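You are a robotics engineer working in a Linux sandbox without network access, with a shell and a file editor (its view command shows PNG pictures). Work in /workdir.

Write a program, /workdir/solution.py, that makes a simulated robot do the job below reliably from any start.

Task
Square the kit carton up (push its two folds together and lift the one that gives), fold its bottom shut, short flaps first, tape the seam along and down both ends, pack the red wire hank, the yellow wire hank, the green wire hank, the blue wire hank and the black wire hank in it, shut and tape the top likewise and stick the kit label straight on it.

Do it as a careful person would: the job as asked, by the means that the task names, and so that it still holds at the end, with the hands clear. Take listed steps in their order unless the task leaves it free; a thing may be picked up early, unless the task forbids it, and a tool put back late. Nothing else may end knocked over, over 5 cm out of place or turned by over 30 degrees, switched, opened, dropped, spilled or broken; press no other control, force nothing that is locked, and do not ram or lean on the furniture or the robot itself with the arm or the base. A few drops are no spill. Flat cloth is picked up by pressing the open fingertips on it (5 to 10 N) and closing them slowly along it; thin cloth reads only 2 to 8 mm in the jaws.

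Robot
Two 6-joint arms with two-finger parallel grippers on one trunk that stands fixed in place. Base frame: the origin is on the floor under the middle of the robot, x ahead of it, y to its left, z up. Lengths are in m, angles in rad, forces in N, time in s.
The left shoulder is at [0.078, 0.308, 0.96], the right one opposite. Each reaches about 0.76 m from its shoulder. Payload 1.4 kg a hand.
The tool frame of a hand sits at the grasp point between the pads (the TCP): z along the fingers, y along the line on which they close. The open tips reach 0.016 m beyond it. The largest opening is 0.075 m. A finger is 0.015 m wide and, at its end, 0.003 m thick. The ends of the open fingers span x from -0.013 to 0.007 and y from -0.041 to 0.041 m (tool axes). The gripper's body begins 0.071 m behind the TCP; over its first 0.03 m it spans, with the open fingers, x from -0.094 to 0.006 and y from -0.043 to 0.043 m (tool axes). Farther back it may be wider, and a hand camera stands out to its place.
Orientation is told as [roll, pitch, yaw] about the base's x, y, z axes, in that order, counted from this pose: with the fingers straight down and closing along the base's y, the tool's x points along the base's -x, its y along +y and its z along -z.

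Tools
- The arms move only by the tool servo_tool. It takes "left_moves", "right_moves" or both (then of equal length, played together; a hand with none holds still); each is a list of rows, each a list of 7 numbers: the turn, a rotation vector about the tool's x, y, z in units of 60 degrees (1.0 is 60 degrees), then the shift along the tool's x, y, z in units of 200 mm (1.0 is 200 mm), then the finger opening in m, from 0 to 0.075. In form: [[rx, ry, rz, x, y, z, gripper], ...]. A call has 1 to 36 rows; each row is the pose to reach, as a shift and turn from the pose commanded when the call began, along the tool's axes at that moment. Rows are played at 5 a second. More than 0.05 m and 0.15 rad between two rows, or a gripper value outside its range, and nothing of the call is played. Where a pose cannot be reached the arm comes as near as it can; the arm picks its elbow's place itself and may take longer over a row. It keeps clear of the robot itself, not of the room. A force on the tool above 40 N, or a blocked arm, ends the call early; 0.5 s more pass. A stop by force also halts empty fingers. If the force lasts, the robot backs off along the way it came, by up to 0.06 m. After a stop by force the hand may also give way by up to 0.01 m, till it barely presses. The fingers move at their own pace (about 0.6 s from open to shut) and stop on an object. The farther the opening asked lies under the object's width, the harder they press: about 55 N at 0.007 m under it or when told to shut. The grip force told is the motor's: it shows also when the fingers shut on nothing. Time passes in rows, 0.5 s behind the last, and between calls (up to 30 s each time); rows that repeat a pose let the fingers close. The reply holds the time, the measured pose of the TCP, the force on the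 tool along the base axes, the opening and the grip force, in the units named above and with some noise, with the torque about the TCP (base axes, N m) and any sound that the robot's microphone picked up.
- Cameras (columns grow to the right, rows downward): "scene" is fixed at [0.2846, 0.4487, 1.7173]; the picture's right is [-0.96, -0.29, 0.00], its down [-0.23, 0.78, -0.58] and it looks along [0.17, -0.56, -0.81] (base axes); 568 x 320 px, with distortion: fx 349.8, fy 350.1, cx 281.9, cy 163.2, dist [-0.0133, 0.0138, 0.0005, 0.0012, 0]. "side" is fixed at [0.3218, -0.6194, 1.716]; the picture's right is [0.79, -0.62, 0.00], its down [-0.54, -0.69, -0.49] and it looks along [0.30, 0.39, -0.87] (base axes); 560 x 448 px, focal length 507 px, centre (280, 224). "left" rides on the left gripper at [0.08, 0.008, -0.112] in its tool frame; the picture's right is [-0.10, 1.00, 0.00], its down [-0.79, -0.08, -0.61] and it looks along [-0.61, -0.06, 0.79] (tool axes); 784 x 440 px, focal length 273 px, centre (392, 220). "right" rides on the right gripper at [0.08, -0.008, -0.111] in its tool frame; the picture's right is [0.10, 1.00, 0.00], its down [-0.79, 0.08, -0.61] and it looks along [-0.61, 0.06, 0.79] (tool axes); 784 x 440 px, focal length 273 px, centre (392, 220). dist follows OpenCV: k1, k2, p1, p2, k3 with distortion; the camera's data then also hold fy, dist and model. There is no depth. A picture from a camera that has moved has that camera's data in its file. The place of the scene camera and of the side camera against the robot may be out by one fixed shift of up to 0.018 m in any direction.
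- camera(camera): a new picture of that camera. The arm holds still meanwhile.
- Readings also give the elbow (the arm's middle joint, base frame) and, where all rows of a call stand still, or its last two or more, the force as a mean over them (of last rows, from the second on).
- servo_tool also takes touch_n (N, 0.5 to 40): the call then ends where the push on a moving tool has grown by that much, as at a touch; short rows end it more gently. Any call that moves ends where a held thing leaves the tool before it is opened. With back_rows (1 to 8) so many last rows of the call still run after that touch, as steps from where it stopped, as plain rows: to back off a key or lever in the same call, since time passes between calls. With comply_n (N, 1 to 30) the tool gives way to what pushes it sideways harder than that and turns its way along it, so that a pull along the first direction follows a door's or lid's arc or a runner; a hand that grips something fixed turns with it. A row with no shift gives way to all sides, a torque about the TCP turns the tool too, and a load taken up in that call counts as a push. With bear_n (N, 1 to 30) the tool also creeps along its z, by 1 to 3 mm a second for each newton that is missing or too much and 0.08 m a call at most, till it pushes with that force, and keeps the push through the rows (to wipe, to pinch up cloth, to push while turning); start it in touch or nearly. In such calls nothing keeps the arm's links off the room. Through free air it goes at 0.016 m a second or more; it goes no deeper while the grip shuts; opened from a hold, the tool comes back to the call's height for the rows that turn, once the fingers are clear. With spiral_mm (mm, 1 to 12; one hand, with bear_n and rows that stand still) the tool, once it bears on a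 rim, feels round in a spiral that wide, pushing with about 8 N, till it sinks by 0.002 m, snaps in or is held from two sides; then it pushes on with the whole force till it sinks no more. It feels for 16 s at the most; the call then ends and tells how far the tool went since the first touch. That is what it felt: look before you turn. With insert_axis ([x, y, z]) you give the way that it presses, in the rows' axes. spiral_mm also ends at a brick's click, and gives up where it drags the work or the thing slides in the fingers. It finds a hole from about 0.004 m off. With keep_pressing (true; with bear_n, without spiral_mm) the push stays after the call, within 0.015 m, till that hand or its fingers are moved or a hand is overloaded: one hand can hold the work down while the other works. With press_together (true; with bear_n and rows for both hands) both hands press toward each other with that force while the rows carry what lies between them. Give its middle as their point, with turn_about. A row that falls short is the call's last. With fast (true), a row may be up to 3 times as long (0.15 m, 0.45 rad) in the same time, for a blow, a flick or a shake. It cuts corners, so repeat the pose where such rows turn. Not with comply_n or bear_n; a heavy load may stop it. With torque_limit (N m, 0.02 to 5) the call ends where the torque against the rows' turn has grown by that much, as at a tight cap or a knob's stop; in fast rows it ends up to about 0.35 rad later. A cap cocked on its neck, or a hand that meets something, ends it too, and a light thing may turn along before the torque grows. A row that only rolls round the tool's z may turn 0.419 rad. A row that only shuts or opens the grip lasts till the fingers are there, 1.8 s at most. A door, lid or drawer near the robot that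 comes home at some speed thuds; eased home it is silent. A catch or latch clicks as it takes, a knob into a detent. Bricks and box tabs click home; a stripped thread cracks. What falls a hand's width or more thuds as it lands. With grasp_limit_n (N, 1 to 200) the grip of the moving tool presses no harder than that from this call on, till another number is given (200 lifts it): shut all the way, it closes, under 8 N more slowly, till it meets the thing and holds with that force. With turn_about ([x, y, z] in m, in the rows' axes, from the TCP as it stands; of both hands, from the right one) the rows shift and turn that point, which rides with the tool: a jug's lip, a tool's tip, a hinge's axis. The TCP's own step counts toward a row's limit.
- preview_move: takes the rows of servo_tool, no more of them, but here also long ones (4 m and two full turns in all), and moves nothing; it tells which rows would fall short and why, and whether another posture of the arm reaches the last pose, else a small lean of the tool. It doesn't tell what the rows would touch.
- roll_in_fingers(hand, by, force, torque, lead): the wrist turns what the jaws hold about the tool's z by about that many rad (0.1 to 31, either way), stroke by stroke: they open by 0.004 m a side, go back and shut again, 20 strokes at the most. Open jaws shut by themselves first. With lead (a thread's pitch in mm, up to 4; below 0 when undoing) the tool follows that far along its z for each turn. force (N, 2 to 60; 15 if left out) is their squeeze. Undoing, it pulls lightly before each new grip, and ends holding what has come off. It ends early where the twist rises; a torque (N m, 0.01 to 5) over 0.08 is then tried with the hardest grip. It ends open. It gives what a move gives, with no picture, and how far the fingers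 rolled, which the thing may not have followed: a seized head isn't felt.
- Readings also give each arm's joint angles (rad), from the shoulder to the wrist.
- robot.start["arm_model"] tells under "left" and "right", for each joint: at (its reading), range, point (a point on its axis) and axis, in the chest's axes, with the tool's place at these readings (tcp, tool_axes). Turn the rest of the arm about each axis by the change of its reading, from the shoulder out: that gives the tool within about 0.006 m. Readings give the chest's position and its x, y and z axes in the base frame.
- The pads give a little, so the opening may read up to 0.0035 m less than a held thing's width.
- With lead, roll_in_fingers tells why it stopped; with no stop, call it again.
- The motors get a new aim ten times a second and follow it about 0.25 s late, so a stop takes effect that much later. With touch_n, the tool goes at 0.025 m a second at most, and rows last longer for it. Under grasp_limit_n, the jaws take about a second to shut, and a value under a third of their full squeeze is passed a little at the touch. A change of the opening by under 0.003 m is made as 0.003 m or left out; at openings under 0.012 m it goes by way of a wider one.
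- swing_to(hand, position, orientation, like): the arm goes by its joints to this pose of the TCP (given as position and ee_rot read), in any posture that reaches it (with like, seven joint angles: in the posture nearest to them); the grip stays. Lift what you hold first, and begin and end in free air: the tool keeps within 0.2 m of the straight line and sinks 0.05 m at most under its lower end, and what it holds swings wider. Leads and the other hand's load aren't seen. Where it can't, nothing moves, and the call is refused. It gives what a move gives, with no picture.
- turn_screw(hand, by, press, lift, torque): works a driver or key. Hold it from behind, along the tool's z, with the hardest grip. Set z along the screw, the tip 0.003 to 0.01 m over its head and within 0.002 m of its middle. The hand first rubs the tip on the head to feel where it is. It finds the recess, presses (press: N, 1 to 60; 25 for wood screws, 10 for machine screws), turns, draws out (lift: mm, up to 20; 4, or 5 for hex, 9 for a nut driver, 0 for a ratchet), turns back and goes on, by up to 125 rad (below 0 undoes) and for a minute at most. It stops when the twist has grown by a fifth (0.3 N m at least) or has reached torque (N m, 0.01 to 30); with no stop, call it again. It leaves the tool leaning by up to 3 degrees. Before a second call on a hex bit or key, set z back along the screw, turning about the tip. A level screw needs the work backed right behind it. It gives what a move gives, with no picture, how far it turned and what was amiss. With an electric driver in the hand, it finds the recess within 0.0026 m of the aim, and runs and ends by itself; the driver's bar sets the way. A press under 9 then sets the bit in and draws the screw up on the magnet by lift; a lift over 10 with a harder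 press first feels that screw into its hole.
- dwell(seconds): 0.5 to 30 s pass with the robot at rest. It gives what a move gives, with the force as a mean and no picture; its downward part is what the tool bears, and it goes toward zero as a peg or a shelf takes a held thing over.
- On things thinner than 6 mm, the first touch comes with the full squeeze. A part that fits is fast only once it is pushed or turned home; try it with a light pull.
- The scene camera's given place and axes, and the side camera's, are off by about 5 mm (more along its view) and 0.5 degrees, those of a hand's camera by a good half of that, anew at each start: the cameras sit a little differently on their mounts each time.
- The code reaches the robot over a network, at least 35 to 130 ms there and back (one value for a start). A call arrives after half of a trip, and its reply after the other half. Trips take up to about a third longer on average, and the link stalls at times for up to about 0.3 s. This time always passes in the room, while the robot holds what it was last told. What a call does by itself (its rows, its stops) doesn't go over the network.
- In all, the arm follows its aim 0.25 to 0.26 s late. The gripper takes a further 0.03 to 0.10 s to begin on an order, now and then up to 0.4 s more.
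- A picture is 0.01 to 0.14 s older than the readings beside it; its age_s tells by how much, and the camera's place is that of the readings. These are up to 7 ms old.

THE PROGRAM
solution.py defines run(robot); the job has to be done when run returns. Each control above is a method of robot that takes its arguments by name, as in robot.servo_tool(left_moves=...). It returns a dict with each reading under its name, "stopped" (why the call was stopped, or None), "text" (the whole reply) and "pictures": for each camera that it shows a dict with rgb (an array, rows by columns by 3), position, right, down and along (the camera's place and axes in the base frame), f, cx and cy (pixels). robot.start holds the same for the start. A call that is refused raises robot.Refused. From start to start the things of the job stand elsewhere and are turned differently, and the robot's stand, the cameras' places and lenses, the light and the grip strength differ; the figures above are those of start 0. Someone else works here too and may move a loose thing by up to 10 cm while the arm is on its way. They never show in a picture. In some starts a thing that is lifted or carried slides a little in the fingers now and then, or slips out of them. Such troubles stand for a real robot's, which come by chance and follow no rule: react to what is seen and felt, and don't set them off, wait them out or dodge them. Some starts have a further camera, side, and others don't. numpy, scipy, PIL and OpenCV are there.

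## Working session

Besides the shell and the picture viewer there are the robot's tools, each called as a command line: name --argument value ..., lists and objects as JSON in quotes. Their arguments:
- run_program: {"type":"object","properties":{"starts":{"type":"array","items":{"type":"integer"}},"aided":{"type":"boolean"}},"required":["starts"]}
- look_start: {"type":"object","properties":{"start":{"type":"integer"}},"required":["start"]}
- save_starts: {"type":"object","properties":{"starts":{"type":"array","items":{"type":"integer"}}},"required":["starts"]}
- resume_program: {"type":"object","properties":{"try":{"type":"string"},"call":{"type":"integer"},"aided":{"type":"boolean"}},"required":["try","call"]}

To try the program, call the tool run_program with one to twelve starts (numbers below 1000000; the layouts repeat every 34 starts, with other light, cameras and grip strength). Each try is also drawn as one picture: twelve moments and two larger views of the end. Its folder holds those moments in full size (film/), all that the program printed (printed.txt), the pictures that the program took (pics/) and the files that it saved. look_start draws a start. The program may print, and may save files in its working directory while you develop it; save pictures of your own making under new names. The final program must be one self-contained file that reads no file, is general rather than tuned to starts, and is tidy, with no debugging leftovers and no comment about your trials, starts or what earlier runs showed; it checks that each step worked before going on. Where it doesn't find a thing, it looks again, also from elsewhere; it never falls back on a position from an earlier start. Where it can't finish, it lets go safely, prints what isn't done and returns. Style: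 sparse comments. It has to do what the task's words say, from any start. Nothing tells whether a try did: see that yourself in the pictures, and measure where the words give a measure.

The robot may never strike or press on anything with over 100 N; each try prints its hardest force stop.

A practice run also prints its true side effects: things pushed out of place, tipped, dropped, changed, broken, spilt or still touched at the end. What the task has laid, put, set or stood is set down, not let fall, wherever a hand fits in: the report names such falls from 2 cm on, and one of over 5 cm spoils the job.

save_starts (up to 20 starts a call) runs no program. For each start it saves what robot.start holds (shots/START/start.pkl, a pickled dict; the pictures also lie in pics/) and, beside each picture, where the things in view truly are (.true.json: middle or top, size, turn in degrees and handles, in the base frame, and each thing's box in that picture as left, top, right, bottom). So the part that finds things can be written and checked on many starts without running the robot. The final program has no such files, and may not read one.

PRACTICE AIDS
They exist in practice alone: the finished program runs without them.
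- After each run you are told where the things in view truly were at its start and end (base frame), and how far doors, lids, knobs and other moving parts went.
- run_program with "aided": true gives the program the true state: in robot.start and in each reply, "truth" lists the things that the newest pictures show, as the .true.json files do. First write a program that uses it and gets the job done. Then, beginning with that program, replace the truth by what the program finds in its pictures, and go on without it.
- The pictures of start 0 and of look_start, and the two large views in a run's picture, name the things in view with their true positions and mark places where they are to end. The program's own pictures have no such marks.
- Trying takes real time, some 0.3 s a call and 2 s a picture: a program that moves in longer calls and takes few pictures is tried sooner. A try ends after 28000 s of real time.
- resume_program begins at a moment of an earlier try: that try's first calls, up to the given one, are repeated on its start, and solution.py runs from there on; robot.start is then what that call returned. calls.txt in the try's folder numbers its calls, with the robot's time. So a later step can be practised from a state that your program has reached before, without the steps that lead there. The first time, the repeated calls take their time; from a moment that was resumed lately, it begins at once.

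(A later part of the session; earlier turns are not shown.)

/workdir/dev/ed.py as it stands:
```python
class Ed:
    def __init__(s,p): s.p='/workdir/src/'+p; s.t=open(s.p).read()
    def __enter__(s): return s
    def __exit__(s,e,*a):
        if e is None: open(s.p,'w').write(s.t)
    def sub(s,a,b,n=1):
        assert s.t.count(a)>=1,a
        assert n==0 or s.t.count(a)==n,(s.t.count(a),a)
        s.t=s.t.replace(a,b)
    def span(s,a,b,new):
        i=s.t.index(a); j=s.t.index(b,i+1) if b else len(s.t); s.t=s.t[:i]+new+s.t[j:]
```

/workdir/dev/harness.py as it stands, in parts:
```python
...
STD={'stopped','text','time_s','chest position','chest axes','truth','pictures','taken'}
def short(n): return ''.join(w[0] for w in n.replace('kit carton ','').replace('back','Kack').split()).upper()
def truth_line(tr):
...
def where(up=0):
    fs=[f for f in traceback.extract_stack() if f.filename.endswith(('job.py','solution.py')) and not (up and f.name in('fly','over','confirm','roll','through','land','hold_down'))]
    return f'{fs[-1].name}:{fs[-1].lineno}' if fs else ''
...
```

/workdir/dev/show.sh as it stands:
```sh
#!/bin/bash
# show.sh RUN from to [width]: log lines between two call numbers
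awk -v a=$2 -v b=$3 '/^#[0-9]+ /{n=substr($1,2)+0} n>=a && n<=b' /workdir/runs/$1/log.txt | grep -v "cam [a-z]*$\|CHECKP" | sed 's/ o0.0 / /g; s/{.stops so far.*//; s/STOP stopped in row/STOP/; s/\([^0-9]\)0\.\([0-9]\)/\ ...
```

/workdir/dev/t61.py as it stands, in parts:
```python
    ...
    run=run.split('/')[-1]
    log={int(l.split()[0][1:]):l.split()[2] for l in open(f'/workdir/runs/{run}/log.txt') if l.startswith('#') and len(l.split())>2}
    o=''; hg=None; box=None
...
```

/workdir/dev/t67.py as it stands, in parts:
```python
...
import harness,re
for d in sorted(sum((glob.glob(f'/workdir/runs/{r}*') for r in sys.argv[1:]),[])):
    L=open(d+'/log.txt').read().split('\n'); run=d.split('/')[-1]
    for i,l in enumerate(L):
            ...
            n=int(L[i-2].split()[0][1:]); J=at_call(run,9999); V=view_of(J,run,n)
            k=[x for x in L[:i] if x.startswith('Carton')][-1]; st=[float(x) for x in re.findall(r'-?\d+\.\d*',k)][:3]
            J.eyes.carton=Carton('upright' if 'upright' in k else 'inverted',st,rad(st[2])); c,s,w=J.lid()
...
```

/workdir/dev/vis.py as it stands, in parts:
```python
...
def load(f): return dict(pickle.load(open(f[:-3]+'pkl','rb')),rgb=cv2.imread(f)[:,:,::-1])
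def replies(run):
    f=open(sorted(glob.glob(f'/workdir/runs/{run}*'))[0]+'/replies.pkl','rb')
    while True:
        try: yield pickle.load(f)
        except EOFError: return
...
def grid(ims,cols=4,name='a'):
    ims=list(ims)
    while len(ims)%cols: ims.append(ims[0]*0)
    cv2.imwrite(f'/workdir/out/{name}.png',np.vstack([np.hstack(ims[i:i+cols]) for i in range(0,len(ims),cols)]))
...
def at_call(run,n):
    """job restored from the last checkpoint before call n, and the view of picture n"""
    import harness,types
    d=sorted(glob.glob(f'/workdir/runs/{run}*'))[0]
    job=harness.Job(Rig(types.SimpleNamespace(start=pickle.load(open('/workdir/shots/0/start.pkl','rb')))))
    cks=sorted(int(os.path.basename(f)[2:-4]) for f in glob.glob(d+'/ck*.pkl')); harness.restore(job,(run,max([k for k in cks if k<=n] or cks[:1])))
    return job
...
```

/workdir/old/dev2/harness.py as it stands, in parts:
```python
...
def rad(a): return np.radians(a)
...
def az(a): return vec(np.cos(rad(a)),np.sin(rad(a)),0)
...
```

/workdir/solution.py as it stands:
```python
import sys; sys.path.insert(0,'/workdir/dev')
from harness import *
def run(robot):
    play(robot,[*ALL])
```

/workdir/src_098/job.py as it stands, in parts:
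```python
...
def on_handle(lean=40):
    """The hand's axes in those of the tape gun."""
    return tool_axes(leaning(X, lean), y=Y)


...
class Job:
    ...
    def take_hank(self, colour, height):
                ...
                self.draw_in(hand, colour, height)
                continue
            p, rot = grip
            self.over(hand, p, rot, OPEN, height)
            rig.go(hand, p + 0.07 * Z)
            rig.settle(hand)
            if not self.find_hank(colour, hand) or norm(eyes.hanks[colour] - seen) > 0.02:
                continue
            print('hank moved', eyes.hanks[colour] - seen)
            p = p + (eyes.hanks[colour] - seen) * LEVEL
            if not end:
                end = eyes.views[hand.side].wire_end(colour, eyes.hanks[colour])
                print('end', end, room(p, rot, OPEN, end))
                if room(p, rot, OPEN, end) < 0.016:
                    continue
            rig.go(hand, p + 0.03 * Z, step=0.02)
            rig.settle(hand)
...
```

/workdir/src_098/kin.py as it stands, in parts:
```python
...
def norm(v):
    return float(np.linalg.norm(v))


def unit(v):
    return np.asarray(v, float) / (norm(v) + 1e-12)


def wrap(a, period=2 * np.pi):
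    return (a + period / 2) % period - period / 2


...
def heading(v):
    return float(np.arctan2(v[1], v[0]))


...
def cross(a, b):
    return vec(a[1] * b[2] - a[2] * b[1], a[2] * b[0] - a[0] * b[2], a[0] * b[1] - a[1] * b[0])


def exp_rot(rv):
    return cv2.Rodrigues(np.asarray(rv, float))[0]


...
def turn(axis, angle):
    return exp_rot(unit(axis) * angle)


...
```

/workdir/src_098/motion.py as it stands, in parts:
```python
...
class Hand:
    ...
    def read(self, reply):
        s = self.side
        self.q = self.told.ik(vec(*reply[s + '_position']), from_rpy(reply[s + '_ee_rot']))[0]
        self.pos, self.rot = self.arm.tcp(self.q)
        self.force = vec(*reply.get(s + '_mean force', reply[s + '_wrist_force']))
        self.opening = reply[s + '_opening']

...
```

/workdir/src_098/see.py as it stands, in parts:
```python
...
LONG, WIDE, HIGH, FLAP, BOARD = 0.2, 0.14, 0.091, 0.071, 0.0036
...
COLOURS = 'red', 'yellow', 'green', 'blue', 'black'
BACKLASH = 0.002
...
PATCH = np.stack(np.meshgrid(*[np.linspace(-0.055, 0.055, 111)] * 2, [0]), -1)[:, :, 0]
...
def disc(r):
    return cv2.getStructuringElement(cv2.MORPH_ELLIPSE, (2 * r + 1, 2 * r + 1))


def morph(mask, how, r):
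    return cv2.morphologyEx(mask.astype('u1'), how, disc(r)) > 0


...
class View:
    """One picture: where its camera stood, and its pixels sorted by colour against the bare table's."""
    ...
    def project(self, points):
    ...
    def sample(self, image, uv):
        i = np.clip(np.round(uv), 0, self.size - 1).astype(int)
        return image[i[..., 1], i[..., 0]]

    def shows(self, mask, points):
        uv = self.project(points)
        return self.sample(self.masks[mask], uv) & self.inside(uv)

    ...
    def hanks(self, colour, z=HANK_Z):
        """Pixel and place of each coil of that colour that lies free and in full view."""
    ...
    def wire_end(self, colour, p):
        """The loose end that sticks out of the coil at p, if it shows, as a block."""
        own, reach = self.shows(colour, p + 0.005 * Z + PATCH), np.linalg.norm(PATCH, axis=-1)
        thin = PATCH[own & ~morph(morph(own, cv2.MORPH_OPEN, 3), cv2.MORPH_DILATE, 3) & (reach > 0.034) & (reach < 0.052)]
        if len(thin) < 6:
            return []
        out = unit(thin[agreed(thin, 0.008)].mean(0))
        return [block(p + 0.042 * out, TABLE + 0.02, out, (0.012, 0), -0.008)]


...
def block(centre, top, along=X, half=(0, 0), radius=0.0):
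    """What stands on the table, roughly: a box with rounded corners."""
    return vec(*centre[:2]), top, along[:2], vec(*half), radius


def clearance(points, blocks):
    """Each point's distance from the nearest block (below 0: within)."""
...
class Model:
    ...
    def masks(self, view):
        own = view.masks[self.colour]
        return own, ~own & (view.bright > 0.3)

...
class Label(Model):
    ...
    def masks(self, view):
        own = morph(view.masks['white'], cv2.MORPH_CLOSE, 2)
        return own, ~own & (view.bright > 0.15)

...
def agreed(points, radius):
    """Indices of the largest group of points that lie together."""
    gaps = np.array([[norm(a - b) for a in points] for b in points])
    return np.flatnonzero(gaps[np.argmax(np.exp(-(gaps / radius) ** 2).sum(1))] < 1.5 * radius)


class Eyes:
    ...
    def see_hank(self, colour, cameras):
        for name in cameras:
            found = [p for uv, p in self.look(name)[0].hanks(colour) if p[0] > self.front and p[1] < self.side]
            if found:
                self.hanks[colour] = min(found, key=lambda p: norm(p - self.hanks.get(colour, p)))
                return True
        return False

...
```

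View /workdir/out/a.png

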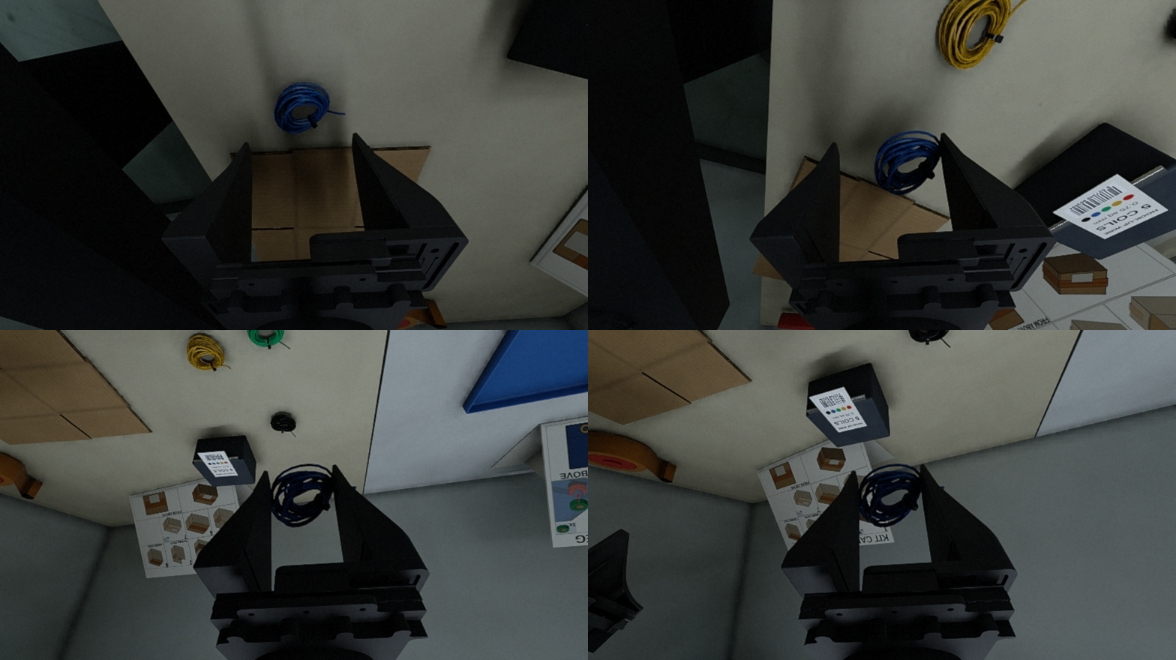

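```bash
cd /workdir/dev; cat off.py vis.py; grep -l wire_end t*.py
```

```text
"""Offline: a job as it was at a checkpoint, and the views of that run."""
from rep import *
import types
def job_at(run,ck):
    st=pickle.load(open('/workdir/shots/0/start.pkl','rb')); J=Job(Rig(types.SimpleNamespace(start=st))); restore(J,(run,ck)); return J
def views(J,run,a,b,*cams):
    out=[]
    for f in sorted(glob.glob(f'/workdir/runs/{run}/c[0-9]*.pkl')):
        n,cam=f.split('/')[-1][1:-4].split('_')
        if a<=int(n)<=b and (not cams or cam in cams):
            p=pickle.load(open(f,'rb')); p['rgb']=cv2.imread(f[:-3]+'jpg')[:,:,::-1].copy(); v=J.eyes.view(cam,p,0); v.rgb,v.n=p['rgb'],int(n); out.append(v)
    return out
def patch(v,o,a,b,na,nb):
    P=o+np.linspace(0,1,na)[None,:,None]*a+np.linspace(0,1,nb)[:,None,None]*b; uv=v.project(P).astype('f4')
    return cv2.remap(v.rgb,uv[...,0],uv[...,1],cv2.INTER_LINEAR)
import sys; sys.path.insert(0,'/workdir/src')
from see import *
import pickle,glob,os,json
np.set_printoptions(precision=3,suppress=True,linewidth=200)
def load(f): return dict(pickle.load(open(f[:-3]+'pkl','rb')),rgb=cv2.imread(f)[:,:,::-1])
def replies(run):
    f=open(sorted(glob.glob(f'/workdir/runs/{run}*'))[0]+'/replies.pkl','rb')
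    while True:
        try: yield pickle.load(f)
        except EOFError: return
def overlay(V,rgb,models,size=390,pad=1.35,wire=True):
    P=np.vstack([p for m in models for p in m.parts(m.state)]); uv=V.project(P); lo,hi=np.clip(uv.min(0),0,V.size),np.clip(uv.max(0),0,V.size); c=(lo+hi)/2; k=size/max((hi-lo).max()*pad,40)
    M=np.array([[k,0,size/2-k*c[0]],[0,k,size/2-k*c[1]]]); im=cv2.warpAffine(cv2.convertScaleAbs(rgb[:,:,::-1],alpha=190/V.tint[2]),M,(size,size),flags=cv2.INTER_CUBIC)
    px=lambda q:np.clip((q-c)*k*16+size*8,-1e6,1e6).round().astype('i4')
    for m in models:
        if wire:
            for p in m.parts(m.state): cv2.polylines(im,[cv2.convexHull(px(V.project(p)))],True,(255,80,0),1,16,4)
        for e in m.outline(V,3)[1]: cv2.circle(im,tuple(map(int,px(e))),20,(0,255,0),-1,16,4)
    cv2.putText(im,getattr(V,'tag',V.name),(3,14),0,.5,(0,255,255),1); return im
def grid(ims,cols=4,name='a'):
    ims=list(ims)
    while len(ims)%cols: ims.append(ims[0]*0)
    cv2.imwrite(f'/workdir/out/{name}.png',np.vstack([np.hstack(ims[i:i+cols]) for i in range(0,len(ims),cols)]))
def survey_views(run):
    """eyes and views of a run's survey, from its first checkpoint"""
    import harness,types
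    d=sorted(glob.glob(f'/workdir/runs/{run}*'))[0]; s=int(d.split('start')[-1])
    st=pickle.load(open(f'/workdir/shots/{s%34}/start.pkl','rb')); job=harness.Job(Rig(types.SimpleNamespace(start=st)))
    n=min(int(os.path.basename(f)[2:-4]) for f in glob.glob(d+'/ck*.pkl')); harness.restore(job,(run,n))
    rs={r[0]:r for r in replies(run)}; shots=[(k,p,0) for k,p in st['pictures'].items()] if s<34 else []
    for f in sorted(glob.glob(d+'/c[0-9]*.jpg')):
        k=int(os.path.basename(f)[1:4]); c=f.split('_')[-1][:-4]
        if k<=n: shots.append((c,load(f),BACKLASH*np.sign(rs[k][4][c]['slack']) if c in SIDES else 0))
    return job,shots,[job.eyes.view(*sh) for sh in shots]
def top(a): 
    a=np.asarray(a,'f4'); a=a if a.ndim==3 else np.dstack([a]*3)
    return cv2.resize(np.clip(a[::-1,::-1]*255,0,255).astype('u1'),None,fx=1.5,fy=1.5,interpolation=0)
def at_call(run,n):
    """job restored from the last checkpoint before call n, and the view of picture n"""
    import harness,types
    d=sorted(glob.glob(f'/workdir/runs/{run}*'))[0]
    job=harness.Job(Rig(types.SimpleNamespace(start=pickle.load(open('/workdir/shots/0/start.pkl','rb')))))
    cks=sorted(int(os.path.basename(f)[2:-4]) for f in glob.glob(d+'/ck*.pkl')); harness.restore(job,(run,max([k for k in cks if k<=n] or cks[:1])))
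    return job
def view_of(job,run,n):
    d=sorted(glob.glob(f'/workdir/runs/{run}*'))[0]; f=glob.glob(d+f'/c{n:03d}_*.jpg')[0]; c=f.split('_')[-1][:-4]; p=load(f)
    r=[r for r in replies(run) if r[0]==n][0]; V=job.eyes.view(c,p,BACKLASH*np.sign(r[4][c]['slack']) if c in SIDES else 0); V.rgb=p['rgb']; V.truth=r[3].get('truth'); V.tag=f'{n} {c}'; return V
def maskpic(V):
    im=np.zeros((*V.bright.shape,3),'u1')
    for k,c in dict(bare=(200,200,200),card=(60,120,190),white=(255,255,255),slate=(120,80,60),black=(70,0,70),red=(0,0,255),yellow=(0,220,220),green=(0,200,0),blue=(255,80,0)).items(): im[V.masks[k]]=c
    return im
```

```bash
cd /workdir/dev; cat > t70.py <<'E'
from vis import *
import harness
# collect close-ups of hanks: view (slim), colour, place, true yaw
out=[]
for d in sorted(glob.glob('/workdir/runs/09[138]_*')):
    run=d.split('/')[-1]; L=open(d+'/log.txt').read().split('\n')
    ns=[int(L[i-1].split()[0][1:]) for i,l in enumerate(L) if l.startswith('hank moved') and ' cam ' in L[i-1]]
    if not ns: continue
    job=at_call(run,20); rs={r[0]:r for r in replies(run)}
    for n in ns:
        f=glob.glob(d+f'/c{n:03d}_*.jpg')[0]; c=f.split('_')[-1][:-4]; p=load(f); r=rs[n]
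        V=job.eyes.view(c,p,BACKLASH*np.sign(r[4][c]['slack'])); hp=r[4][c]['pos']
        found=[(norm((q-hp)[:2]),col,q) for col in COLOURS for uv,q in V.hanks(col)]
        if not found: continue
        _,col,q=min(found,key=lambda t:t[0]); tr=[t for t in r[3].get('truth') or [] if 'hank' in t['name']]
        if not tr: continue
        t=min(tr,key=lambda t:norm(vec(*t['centre'])-q))
        if norm(vec(*t['centre'])-q)>.02: continue
        out.append((run,n,c,f,V.tint,V.at,V.axes,col,q,t['yaw']))
pickle.dump(out,open('/workdir/out/hk.pkl','wb')); print(len(out))
E
python t70.py; cat > t71.py <<'E'
from vis import *
H=pickle.load(open('/workdir/out/hk.pkl','rb'))
def view(h):
    run,n,c,f,tint,at,axes,col,q,yaw=h; p=load(f); V=View(c,p,tint); V.at,V.axes=at,axes; V.rgb=p['rgb']; return V
if __name__=='__main__':
    res=[]
    for h in H:
        V=view(h); e=V.wire_end(h[7],h[8]); res.append(np.degrees(wrap(heading(e[0][2])-rad(h[9]))) if e else np.nan)
    res=np.array(res); pickle.dump(res,open('/workdir/out/hk_res.pkl','wb'))
    for col in COLOURS:
        r=res[[h[7]==col for h in H]]; print(col,len(r),'missed',np.isnan(r).sum(),np.sort(r[~np.isnan(r)]).round().astype(int))
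E
python t71.py
```

```text
209
red 57 missed 18 [45 46 46 46 46 46 46 46 47 47 48 49 49 50 50 50 50 50 50 51 51 51 51 52 52 52 53 53 53 53 53 53 54 54 55 55 56 57 59]
yellow 27 missed 18 [-175  -43  109  109  120  121  128  134  177]
green 33 missed 10 [-180 -178 -178 -177 -175 -172 -172 -172 -172 -170 -170 -169 -169 -167 -167 -166 -166 -166 -165 -163 -161  178  179]
blue 51 missed 32 [-142 -105 -105 -105 -105 -104 -103 -102  -95  -94  -93  -93  -93  -93  -92  -92  -60  -60  -46]
black 41 missed 23 [-92 -46 -40 -40 -39 -38 -38 -38 -38 -37 -33 -31 -29  89  97 119 140 141]
```

```bash
cd /workdir/dev; cat > t72.py <<'E'
from t71 import *
res=pickle.load(open('/workdir/out/hk_res.pkl','rb')); ims=[]
for col in COLOURS:
    idx=[i for i,h in enumerate(H) if h[7]==col and np.isnan(res[i])]; idx=idx[::max(1,len(idx)//9)][:9]
    for i in idx+[None]*(9-len(idx)):
        if i is None: ims.append(ims[0]*0); continue
        h=H[i]; V=view(h); P=h[8]+.005*Z+PATCH*1.15@turn(Z,-rad(h[9])); uv=V.project(P).astype('f4')
        im=cv2.remap(V.rgb,uv[...,0],uv[...,1],cv2.INTER_LINEAR); im=(np.clip(im/np.percentile(im,90),0,1.1)**.8*220).astype('u1')
        im=cv2.resize(im[::-1,:,::-1],(160,160),interpolation=cv2.INTER_CUBIC); cv2.putText(im,str(i),(2,12),0,.4,(0,0,255),1); ims.append(im)
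grid(ims,9)
E
python t72.py
```

```text
(no output)
```

View /workdir/out/a.png

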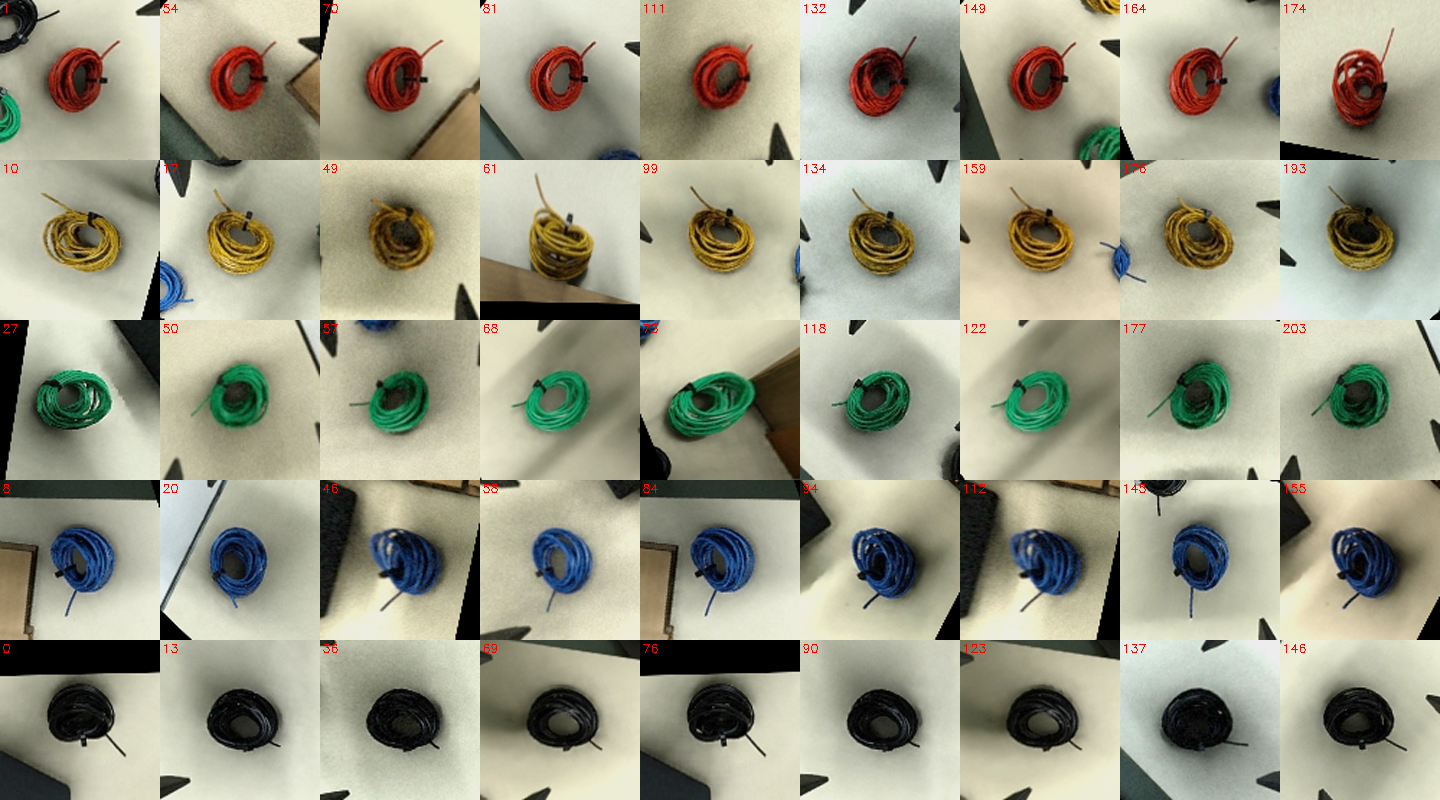

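```bash
cd /workdir/dev; cat > t73.py <<'E'
from t71 import *
TRUE=dict(red=50,yellow=122,green=-170,blue=-100,black=-37)
def wire_end(self, colour, p, k=0.88, r0=.033):
    uv, reach = self.project(p + 0.005 * Z + PATCH), np.linalg.norm(PATCH, axis=-1)
    shade, coil = self.sample(self.bright, uv), morph(self.sample(self.masks[colour], uv), cv2.MORPH_CLOSE, 3) & (reach < 0.04)
    coil = morph(morph(coil, cv2.MORPH_OPEN, 3), cv2.MORPH_DILATE, 3)
    thin = shade < k * cv2.morphologyEx(shade, cv2.MORPH_CLOSE, disc(3))
    parts = cv2.connectedComponents((thin | coil).astype('u1'))[1]
    wire = PATCH[thin & ~coil & np.isin(parts, parts[coil]) & (reach > r0) & (reach < 0.05)]
    if len(wire) < 6:
        return []
    out = unit(wire[agreed(wire, 0.008)].mean(0))
    return [block(p + 0.042 * out, TABLE + 0.02, out, (0.012, 0), -0.008)]
Vs=[view(h) for h in H]
for k,r0 in ((.88,.033),(.82,.033),(.82,.03),(.76,.03),(.76,.033)):
    res=[]
    for h,V in zip(H,Vs):
        e=wire_end(V,h[7],h[8],k,r0); res.append(np.degrees(wrap(heading(e[0][2])-rad(h[9]+TRUE[h[7]]))) if e else np.nan)
    res=np.array(res); print(k,r0,'missed',np.isnan(res).sum(),'wrong',(np.abs(res)>30).sum(),[int(i) for i in np.flatnonzero(np.abs(res)>30)])
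    if (k,r0)==(.82,.033): pickle.dump(np.where(np.abs(res)>30,np.nan,res),open('/workdir/out/hk_res.pkl','wb'))
E
python t73.py; python t72.py
```

```text
0.88 0.033 missed 19 wrong 13 [9, 22, 32, 47, 85, 116, 126, 142, 144, 160, 180, 200, 201]
0.82 0.033 missed 24 wrong 11 [9, 22, 116, 117, 142, 144, 160, 180, 185, 200, 201]
0.82 0.03 missed 23 wrong 10 [9, 22, 116, 117, 142, 160, 180, 185, 200, 201]
0.76 0.03 missed 30 wrong 6 [9, 22, 113, 116, 117, 185]
0.76 0.033 missed 33 wrong 7 [9, 113, 116, 117, 133, 144, 185]
```

View /workdir/out/a.png

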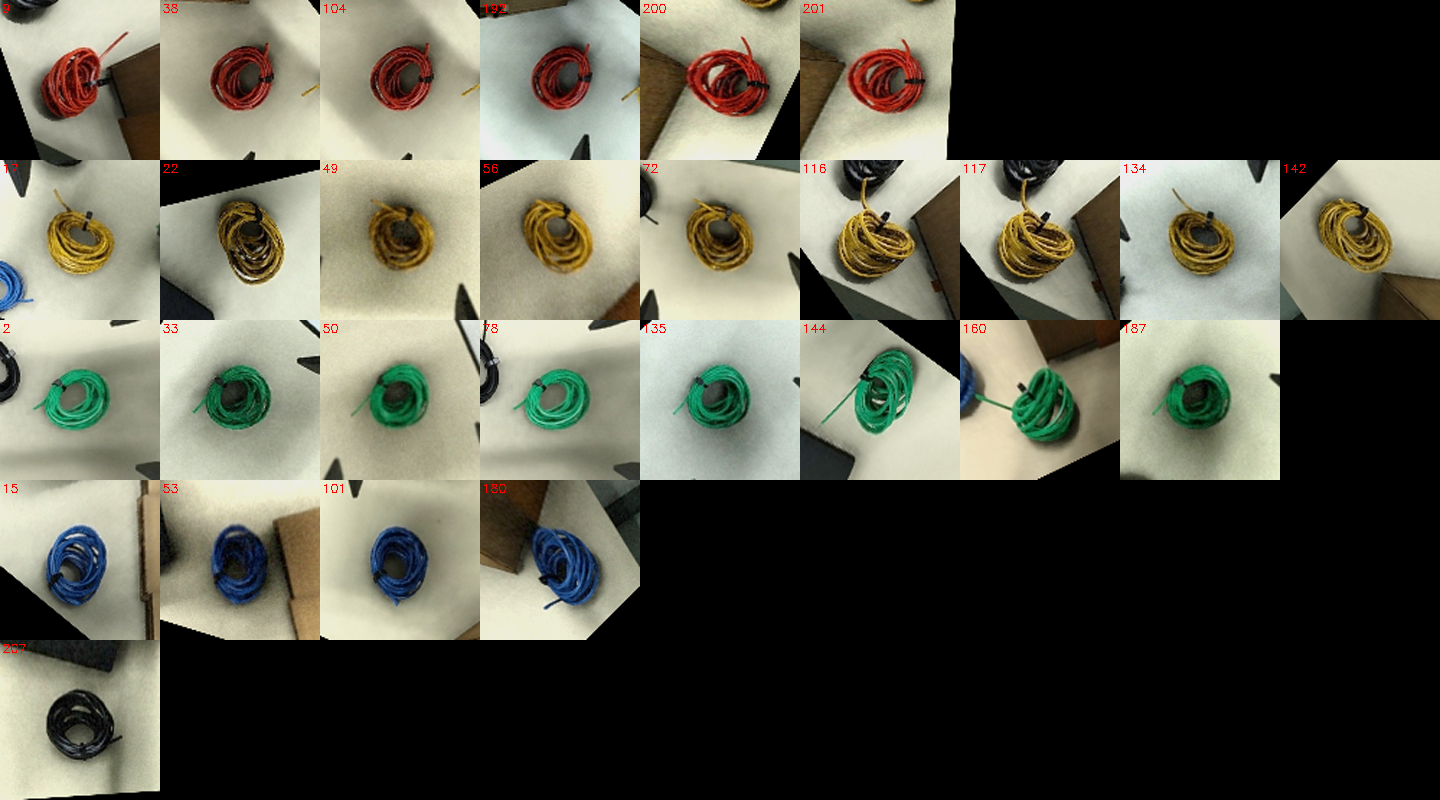

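```bash
cd /workdir/dev; python - <<'E'
from ed import Ed
with Ed('see.py') as e:
    e.span('''        own, reach = self.shows(colour, p + 0.005 * Z + PATCH)''','''        out = unit(thin[agreed''','''        spots, reach = p + 0.005 * Z + PATCH, np.linalg.norm(PATCH, axis=-1)
        own, shade = self.shows(colour, spots), self.sample(self.bright, self.project(spots))
        coil, card = (morph(morph(mask, cv2.MORPH_OPEN, 3), cv2.MORPH_DILATE, 3)
                      for mask in (morph(own, cv2.MORPH_CLOSE, 3) & (reach < 0.04), self.shows('card', spots)))
        lines = (own | (shade < 0.85 * cv2.morphologyEx(shade, cv2.MORPH_CLOSE, disc(3)))) & ~coil & ~card
        joined = cv2.connectedComponents((lines | coil).astype('u1'))[1]
        thin = PATCH[lines & np.isin(joined, joined[coil]) & (reach > 0.032) & (reach < 0.05)]
        if len(thin) < 6:
            return []
''')
    e.sub("if p[0] > self.front and p[1] < self.side]","if self.front < p[0] < 0.8 and p[1] < self.side and clearance(p, self.board) > 0]")
E
cat > t73.py <<'E'
from t71 import *
TRUE=dict(red=50,yellow=122,green=-170,blue=-100,black=-37)
res=[]
for h in H:
    e=view(h).wire_end(h[7],h[8]); res.append(np.degrees(wrap(heading(e[0][2])-rad(h[9]+TRUE[h[7]]))) if e else np.nan)
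res=np.array(res); print('missed',np.isnan(res).sum(),'wrong',[(int(i),int(res[i])) for i in np.flatnonzero(np.abs(res)>30)])
E
python t73.py
cat > t74.py <<'E'
from rep import *
# per roll call: true minus read roller place, by stage
rows={}
for run in sorted(sum((glob.glob(f'/workdir/runs/{r}*') for r in sys.argv[1:]),[])):
    run=run.split('/')[-1]; L=open(f'/workdir/runs/{run}/log.txt').read().split('\n')
    read={int(L[i-1].split()[0][1:]):vec(*map(float,re.findall(r'-?\d+\.\d*',l)))*1000 for i,l in enumerate(L) if l.startswith('roller') and L[i-1].startswith('#')}
    log={int(l.split()[0][1:]):l.split()[2] for l in L if l.startswith('#') and len(l.split())>2}
    box=None; cur=[]; passes=[]
    for n,name,k,r,H in replies(run):
        tr=r.get('truth') or []; g=[t for t in tr if 'gun' in t['name']]; box=([t for t in tr if t['name']=='kit carton'] or [box])[0]
        if log.get(n,'').startswith('put_gun') and cur: passes.append(cur); cur=[]
        if n not in read or not g: continue
        t=g[0]; h=H['right']; G=h['rot']@on_handle().T; c=vec(*t['centre']); d=unit(c-vec(*t['handles'][0])); m=G@unit(vec(.0345+.0565,.017,0))
        G=exp_rot(cross(m,d))@G; ro=c+G@(ROLLER-vec(-.0345,-.008,.029)); a=rad(box['yaw']); s=az(a)*np.sign(np.cos(a)); w=cross(Z,s)
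        up=box['centre'][2]<.82; b=min((vec(*box['centre'])+k_*.0715*w for k_ in (1,-1)),key=lambda p:abs((p-ro)@w)); b[2]=TABLE+HIGH+.005+(0 if up else FLAP-.003)+.012
        x=(ro-b)*1000; cur.append((up,vec(x@s,x@w,x[2]),read[n],'rip' in str(r.get('heard',''))))
    for p in passes:
        if len(p)==13 and p[3][1][0]<85 and abs(p[0][1][1])<20: rows.setdefault(p[0][0],[]).append(p)
for up,P in rows.items():
    T=np.array([[x[1] for x in p] for p in P]); R=np.array([[x[2] for x in p] for p in P]); print('upright',up,len(P))
    for nm,A in (('true',T),('read',R),('diff',T-R)):
        for j,ax in enumerate(('along','aside','up')): print(f'{nm} {ax:5}',' '.join(f'{m:5.0f}±{s:<2.0f}' for m,s in zip(A[...,j].mean(0),A[...,j].std(0))))
    print('rip       ',' '.join(f'{m:8.2f}' for m in np.array([[x[3] for x in p] for p in P]).mean(0)))
E
python t74.py 098 097
```

```text
missed 16 wrong [(9, -82), (22, -36), (32, 90), (126, -127), (127, -104), (142, -176), (144, -126), (160, -125), (180, -125), (200, 108)]
upright False 14
true along   114±1    113±2     96±4     60±6     33±6     -1±6    -41±5    -84±5   -142±4   -118±1   -119±1   -118±1   -121±2 
true aside     0±4      3±4     -1±3     -4±4      1±4      3±5      6±5      6±6      5±7      7±7      5±6      3±5     -1±7 
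true up      -60±3    -24±3     17±2     -0±0     -1±0     -1±0     -1±0     -2±0    -10±3    -34±4    -55±3    -78±3    -74±1 
read along   104±4    108±3     98±1     59±3     33±3     -2±3    -42±3    -85±3   -141±2   -112±3   -112±3   -112±3   -113±2 
read aside     2±2      5±1     -1±1     -4±1      0±1      2±1      5±2      3±1      2±2      2±2     -0±2     -2±2     -6±2 
read up      -63±2    -26±2     16±1     -4±2     -4±2     -4±2     -4±2     -6±2    -11±3    -32±3    -52±3    -74±3    -71±1 
diff along    10±5      5±3     -2±4      1±4     -0±4      1±4      1±3      1±4     -1±4     -6±4     -6±3     -6±3     -8±3 
diff aside    -2±4     -2±4     -0±3      0±4      1±4      1±4      2±5      2±6      3±7      5±7      5±6      5±6      5±6 
diff up        2±2      2±3      1±2      3±2      3±2      3±2      3±2      4±2      0±2     -2±1     -3±1     -3±1     -3±2 
rip            0.21     1.00     0.00     1.00     1.00     1.00     1.00     1.00     0.79     0.29     0.57     0.00     0.00
upright True 7
true along   110±2    110±2     96±3     56±4     29±4     -3±4    -42±4    -85±4   -137±4   -120±2   -121±2   -120±2   -124±3 
true aside    -2±4      1±4      2±3      2±3      6±4      4±3      6±4      5±4      7±4      7±4      7±3      6±5      3±4 
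true up      -61±3    -24±3     19±2     -1±0     -1±0     -2±0     -2±0     -3±1     -5±3    -40±5    -57±4    -79±3    -68±4 
read along   101±4    105±4     97±1     54±3     29±3     -5±2    -44±2    -88±2   -137±2   -118±4   -117±3   -118±3   -110±7 
read aside     1±1      8±1      4±1      2±1      4±2      2±1      2±1      1±1      1±2      3±2      1±2      1±1     -8±4 
read up      -65±2    -26±2     18±2     -5±2     -4±2     -5±2     -5±2     -6±2     -5±2    -37±3    -55±3    -76±2    -67±4 
diff along    10±4      5±2     -1±3      2±3      1±2      2±3      1±3      3±3     -0±4     -3±3     -3±3     -2±3    -14±10
diff aside    -3±3     -6±3     -2±3      0±3      2±3      2±3      4±4      4±4      6±5      4±4      5±4      5±4     11±6 
diff up        3±2      2±2      1±2      4±2      3±2      3±2      3±2      3±2      0±2     -3±2     -3±2     -3±2     -2±2 
rip            0.57     1.00     0.00     1.00     1.00     1.00     1.00     1.00     0.57     0.71     0.86     0.43     0.29
```

```bash
cd /workdir/dev; grep -n "cover" ../runs/098_start69/log.txt; ./show.sh 098_start69 176 200 150 | grep -v "^Gun\|^gun"; echo ...;  ./show.sh 098_start69 296 330 150 | grep -v "^Gun\|^gun"
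```

```text
263:cover 1.0
343:cover 1.0
434:cover 1.0
527:cover 1.0
#176 roll:689  R[.481 -.133 1.11 ] F[11 -3 8] e[-4 0 -2][-1 2 -1] <rip>  | FBF=90
roller [ .059 -.003 -.003]
#177 roll:689  R[.445 -.13 1.107] F[8 -3 6] e[-2 -1 -2][0 1 -1] <rip>
roller [ .035 -.001 -.003]
#178 tape_near_half:715  L[.408 -.066 .912] F[-1 0 7] e[0 0 -2][0 0 -1]
#179 hold_down:581  L[.408 -.065 .91 ] F[-1 0 12] e[0 1 -4][0 0 -1]
#180 roll:689  R[.398 -.127 1.103] F[7 -3 8] e[-5 0 -1][0 2 0] <rip>
roller [-.003  .002 -.004]
#181 roll:689  R[.341 -.125 1.094] F[6 -4 6] e[-3 -1 -1][0 2 0] <rip>
roller [-.04   .001 -.004]
#182 roll:689  R[.276 -.122 1.079] F[5 -4 6] e[-2 0 -2][0 1 0] <rip>
roller [-.081  .001 -.005]
#183 roll:689  R[.209 -.117 1.068] F[5 -2 0] e[-7 1 -6][0 4 1] <rip>
roller [-.143  .004 -.012]
#184 hold_down:581  L[.405 -.067 .91 ] F[2 -0 10] e[-3 -1 -3][0 -1 -1]
#185 roll:689  R[.233 -.113 1.044] F[-4 -5 2] e[3 -2 -1][-1 0 -1]
roller [-.109  .002 -.029]
#186 roll:689  R[.234 -.115 1.021] F[1 3 1] e[4 -3 -5][-1 1 -1]
roller [-.109 -.002 -.052]
#187 roll:689  R[.234 -.116 1 ] F[3 -2 2] e[4 -4 -4][-2 1 -2]
roller [-.109 -.005 -.073]
#188 roll:689  R[.265 -.126 1.023] F[-10 5 -12] e[0 -1 -5][-1 -1 0] <snap>
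roller [-.109 -.009 -.072]
#189 tape_near_half:733  R[.268 -.114 1.138] F[-5 4 -12] e[0 1 1][0 -1 0]
#190 let_go_of_lid:603  L[.415 .059 1.039] F[-9 2 -6] e[1 -1 0][0 0 0]  | LW=92 C[.472, -.062, .856] yaw179.0 tilt90
#191 put_gun_back:662  R[.411 -.503 .886] F[-0 -1 0] e[-1 -2 0][0 0 0]
#192 put_gun_back:664  R[.413 -.504 .788] F[1 -0 2] e[1 -4 2][-1 -1 0]  | KTF=1
#193 put_gun_back:665  R[.414 -.503 .787] F[-2 -1 2] e[1 -2 1][0 -1 0]
#194 put_gun_back:666  R[.426 -.509 .776] F[-1 -2 4] e[13 -9 12][-2 -3 0]
#195 put_gun_back:669  R[.425 -.51 .776] F[3 -4 -2] e[13 -10 10][-2 -3 0]
#196 put_gun_back:670  R[.415 -.502 .77 ] F[3 -4 -1] o.0599 e[2 -2 4][0 0 0]
#197 put_gun_back:671  R[.414 -.5 .888] F[-2 -0 -5] o.0599 e[1 0 2][0 0 0]
#198 fly:106  L[.359 .03 1.125] F[0 1 -6] e[0 0 0][0 0 0] R[.297 -.161 1.003] F[1 -1 -4] o.0748 e[-3 1 -1][0 1 0]
...
#297 tape_far_half:698  R[.588 -.131 1.046] F[-17 3 -10] e[2 1 -5][0 1 0]
#298 tape_far_half:699  R[.588 -.133 1.051] F[18 -0 0] e[1 0 -1][0 0 0]
#299 hold_down:581  L[.416 -.132 .909] F[-4 4 11] e[3 0 -5][0 0 1]
#300 roll:689  R[.558 -.132 1.056] F[-2 3 -10] e[-11 4 5][0 3 0]  | C[.455, -.061, .856] yaw-178.0 tilt90
roller [ .089  .002 -.062]
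#301 roll:689  R[.526 -.129 1.087] F[20 -2 1] e[-8 4 4][1 4 0] <rip>  | C[.431, -.063, .856] yaw-176.0 tilt90
roller [ .091  .006 -.03 ]
#302 roll:689  R[.5 -.134 1.127] F[16 -4 4] e[0 2 3][0 -1 1]
roller [ .098 -.001  .015]
#303 roll:689  R[.488 -.142 1.081] F[19 -1 0] e[16 -10 -30][-5 0 -2] <rip>  | C[.428, -.065, .856] yaw-179.0 tilt90
roller [ .085 -.03  -.029]
#304 roll:689  R[.452 -.132 1.079] F[14 -4 -1] e[19 -12 -29][-6 -1 -3] <rip>  | C[.409, -.065, .856] yaw179.0 tilt90
roller [ .063 -.024 -.026]
#305 tape_near_half:715  L[.389 -.067 .913] F[1 -1 8] e[-1 0 -1][0 0 -1]  | C[.365, -.059, .856] yaw180.0 tilt90
#306 hold_down:581  L[.39 -.066 .911] F[-1 0 11] e[-1 0 -3][0 0 -1]
#307 roll:689  R[.401 -.132 1.075] F[13 -3 1] e[12 -12 -28][-5 3 -5]  | C[.358, -.059, .856] yaw178.0 tilt90
roller [ .01  -.023 -.032]
#308 roll:689  R[.348 -.133 1.073] F[14 -4 2] e[18 -13 -21][-5 1 -5]  | C[.342, -.056, .856] yaw173.0 tilt90
roller [-.016 -.024 -.022]
#309 roll:689  R[.284 -.133 1.063] F[11 -5 2] e[20 -14 -18][-4 1 -7]  | C[.316, -.042, .856] yaw161.0 tilt90
roller [-.059 -.027 -.019]
#310 roll:689  R[.198 -.118 1.076] F[5 -2 1] e[-5 1 2][1 1 1]  | C[.314, -.03, .856] yaw152.0 tilt90
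roller [-.133  .017  .002]
#311 hold_down:581  L[.377 -.068 .91 ] F[-3 1 10] e[-14 -2 -4][-1 1 -4]
#312 roll:689  R[.229 -.128 1.058] F[-1 -6 1] e[13 -4 14][-1 -7 -3]
roller [-.081 -.006  .002]
#313 roll:689  R[.236 -.126 1.044] F[5 -3 2] e[20 -6 18][-1 -9 -4]
roller [-.071 -.007 -.007]
#314 roll:689  R[.24 -.123 1.029] F[4 -5 4] e[24 -7 25][-1 -10 -5]
roller [-.062 -.008 -.017]
#315 roll:689  R[.275 -.131 1.048] F[-4 4 -10] e[24 -5 20][-2 -12 -2] <snap>
roller [-.051 -.01  -.023]
#316 tape_near_half:733  R[.252 -.119 1.137] F[-4 4 -12] e[-2 1 1][0 -1 1]
#317 let_go_of_lid:603  L[.391 .057 1.04 ] F[-1 -1 -5] e[0 -2 1][0 0 0]
#318 put_gun_back:662  R[.413 -.502 .886] F[0 -1 1] e[0 -2 0][0 0 0]
#319 put_gun_back:664  R[.414 -.503 .787] F[1 -1 1] e[1 -3 1][-1 -1 0]
#320 put_gun_back:665  R[.413 -.501 .786] F[-2 -0 0] e[0 -1 0][0 0 0]
#321 put_gun_back:666  R[.425 -.509 .775] F[-1 -1 4] e[12 -9 11][-2 -3 0]
#322 put_gun_back:669  R[.424 -.51 .775] F[4 -4 -2] e[11 -9 9][-2 -3 0]
#323 put_gun_back:670  R[.415 -.502 .769] F[2 -4 -1] o.0599 e[2 -2 3][0 0 0]
#324 put_gun_back:671  R[.414 -.5 .889] F[-2 -1 -4] o.0599 e[1 0 3][0 0 0]
#325 fly:106  L[.344 .035 1.124] F[-5 7 -10] e[1 0 -1][0 0 0] R[.286 -.167 1.004] F[5 2 3] o.0748 e[-1 2 0][0 0 0]
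Carton inverted [ .287 -.091] [-29  93  88  84  90  78] 106 [.04 .01]
cover 1.0
tail .028306037
#330 fly:106  L[.198 .104 1.043] F[5 -1 5] e[3 0 2][0 -1 -1] R[.156 -.246 1.04 ] F[2 2 5] e[-1 0 -1][-1 1 1]
```

```bash
cd /workdir/dev; python t61.py 093 094 095 096 | cut -c1-110; diff <(sed -n '/def tape_far_half/,/def tail_tint/p' ../src_093/job.py | head -22) <(sed -n '/def tape_far_half/,/def tail_tint/p' ../src/job.py | head -22)
```

```text
93.17  113,-2,-59/18 89,-4,19/25r 52,-7,-1/23sr 28,-2,-1/26r -8,0,-1/30r -45,3,-1/37r -88,2,-3/44rr -146,-0,-1
93.17  111,-4,-58/17 92,4,19/25r 49,3,-2/22sr 27,2,-2/26r -9,0,-2/30r -45,3,-2/36r -84,2,-2/45r -137,3,-3/48r 
93.36  113,2,-61/18 91,-2,16/25 59,-4,-0/24r 31,-1,-1/27r -3,3,-1/31r -41,4,-2/37rr -83,5,-2/45r -141,3,-11/47
93.36  115,1,-63/18 90,-7,14/25 61,-9,-0/24rr 37,-2,-1/28r 2,-4,-1/31r -37,2,-1/38r -78,3,-2/45rr -135,3,-9/47
93.36  114,-0,-60/18 89,-1,17/25 57,-6,-0/25r 32,-2,-1/28r 4,-0,-1/32r -33,-0,-1/38r -75,1,-1/46rr -131,-0,-7/
93.36  114,-2,-60/18 86,-2,16/25 51,-6,-0/23r 29,-3,-1/27r 0,-0,-1/31r -38,-2,-2/37rr -79,-1,-1/46r -135,0,-5/
93.38  114,3,-58/18 92,2,19/25 59,-5,-0/24r 35,-3,-1/28r -0,-0,-1/31r -38,1,-0/38rr -82,1,-2/45r -138,1,-5/48r
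93.38  114,-3,-60/18 94,-3,15/25 59,-9,-0/24rr 34,-2,-1/27r -1,-1,-1/31r -38,-1,-1/38rr -81,1,-3/45r -140,-0,-
93.38  117,2,-60/18 93,-3,18/25 58,-6,-0/24r 30,-2,-1/27r 0,-2,-1/31r -40,0,-2/37rr -81,-1,-2/45r -141,1,-8/47
93.38  116,2,-65/18 97,0,13/25 68,-2,-0/25r 44,1,-0/29r 11,1,-1/33r -27,1,-2/39r -69,0,-1/46r -133,5,-10/47r -
93.39  113,-7,-64/18 90,-11,14/25 61,-11,-0/25r 36,-7,-1/28r 1,-0,-1/33r -37,6,-2/39r -81,7,-2/46rr -142,3,-18
93.39  115,3,-63/18 93,-8,15/26r 62,-12,-0/25srr 41,-8,-1/29r 7,-6,-1/33r -33,0,-1/39r -76,2,-2/46rr -140,3,-1
93.39  112,-3,-61/18 89,8,16/26r 55,5,-1/24r 31,4,-1/28r -2,1,-2/32r -41,3,-3/38rr -80,2,-2/46r -140,4,-11/47r
93.43  116,-0,-60/18 92,-1,17/25r 58,-7,-0/24sr 34,-2,-1/28r -1,-2,-1/31r -40,1,-2/37rr -83,1,-2/45r -143,-1,-
93.43  110,0,-50/18 91,4,21/25r 53,-0,3/23r 29,-0,2/27r -6,-0,2/31rr -45,0,0/37r -87,-0,-0/45r -139,6,-1/48r -
93.55  114,10,-57/18 93,1,17/27 60,-0,-0/25r 34,3,-1/28r 0,4,-1/32r -37,4,-1/39rr -82,5,-2/46r -139,7,-6/48r -
93.55  115,4,-65/17 91,4,13/25 58,1,-0/25rr 37,2,-0/28r 5,3,-1/33r -35,5,-2/38r -79,6,-2/46rr -137,1,-9/48r -1
93.55  114,7,-66/18 93,-1,12/26 66,-4,-0/25r 41,-3,-1/29r 7,0,-2/33r -32,5,-1/39r -76,6,-2/46rr -133,3,-8/48r 
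93.55  116,3,-68/18 94,3,10/26 64,1,-0/26r 43,0,-1/30r 9,1,-2/33r -27,2,-1/39r -72,3,-2/46rr -131,6,-10/48r -1
93.56  111,0,-56/18 87,-3,16/25 56,-6,-0/24r 30,-1,-1/27r -4,-1,-1/31r -46,5,-2/37rr -88,3,-2/45r -144,-1,-9/4
93.56  113,0,-62/18 91,-8,17/25r 60,-10,-0/25srr 35,-4,-1/28r -1,-2,-1/31r -40,-0,-1/38rr -84,1,-3/45r -139,2,
93.56  113,-3,-61/17 92,4,19/25r 51,1,-1/22sr 29,0,-2/27rr -4,-1,-1/31r -42,1,-2/37rr -83,2,-3/45r -138,4,-6/4
93.59  112,-4,-62/18 94,-2,16/25 57,-4,-0/24r 31,1,-1/27r -2,3,-0/31r -41,8,-2/37rr -84,6,-2/45r -141,4,-10/47
93.59  114,3,-56/18 92,-1,16/25 56,-3,-0/24r 29,1,-1/27r -1,0,-1/31r -39,1,-1/38rr -83,3,-2/45r -137,-3,-8/47r
94.36  114,1,-59/18 89,-4,17/25 57,-6,-0/24r 33,1,-1/28r -2,2,-1/31r -43,7,-2/37rr -84,6,-2/45r -142,3,-10/47r
95.36  113,-0,-62/18 92,-1,16/25 61,-8,-0/25r 36,-0,-1/28r 1,4,-1/31r -38,7,-1/38rr -80,9,-1/46r -141,6,-10/47
96.36  114,3,-59/18 101,13,1/20rr 96,-4,20/26 62,-10,-0/24r 39,-5,-1/28r 4,-2,-1/31r -32,-0,-1/38r -76,3,-1/46
1,3c1,3
<     def tape_far_half(self):
<         """Stick the end on the far wall, roll up it and onto the seam. Tells whether tape ran off on the wall, and on the seam."""
<         rig, L, R, s = self.rig, self.left, self.right, self.lid()[1]
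---
>     def tape_far_half(self, push):
>         """Stick the end on the far wall, roll up it and onto the seam. True if tape is heard to run off there."""
>         rig, box, L, R, s = self.rig, self.eyes.carton, self.left, self.right, self.lid()[1]
7a8,9
>         self.roll((0.112, -0.066, 17), (0.112, -0.066, 17, 0, -push, -0.004), step=0.006, hold=3)
>         box.state[:2] += np.clip(self.roller()[0] - 0.113, -0.025, 0) * s[:2]
9,14c11,17
<         wall = self.roll((0.112, -0.066, 17), (0.112, -0.066, 17, 0, -4, -0.002), step=0.006, hold=3)
<         wall += self.roll((0.112, -0.025, 20, -2, -4), (0.112, -0.018, 21, -2), (0.115, 0.012, 25), (0.09, 0.012, 25))
<         seam = self.roll((0.088, 0.003, 25, 3, 0, 0.002), (0.085, 0, 25, 7, -1, 0.002), (0.07, 0, 26, 7, -2))
<         seam += self.roll((0.045, 0, 29, 7, -2), (0.042, 0, 29, 7, 0))
<         self.eyes.carton.state[:2] += ((L.pos - held) @ s * s)[:2]
<         return 'rip' in wall, 'rip' in seam
---
>         self.roll((0.112, -0.032, 20, -1.5, -push))
>         self.roll((0.112, -0.018, 21, -2), (0.115, 0.012, 25), (0.095, 0.012, 25))
>         self.trim = 0
>         heard = self.roll((0.093, 0.003, 25, 3), (0.09, 0, 25, 7, 0, 0.002), (0.07, 0, 26, 7, -2))
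>         heard += self.roll((0.045, 0, 29, 7, -2), (0.042, 0, 29, 7, 0))
>         box.state[:2] += (L.pos - held) @ s * s[:2]
>         return 'rip' in heard
20,22d22
<         self.hold_down()
<         self.roll((0.01, 0, 33, 7, -2))
<         self.roll((-0.03, 0, 39, 7, -2))
```

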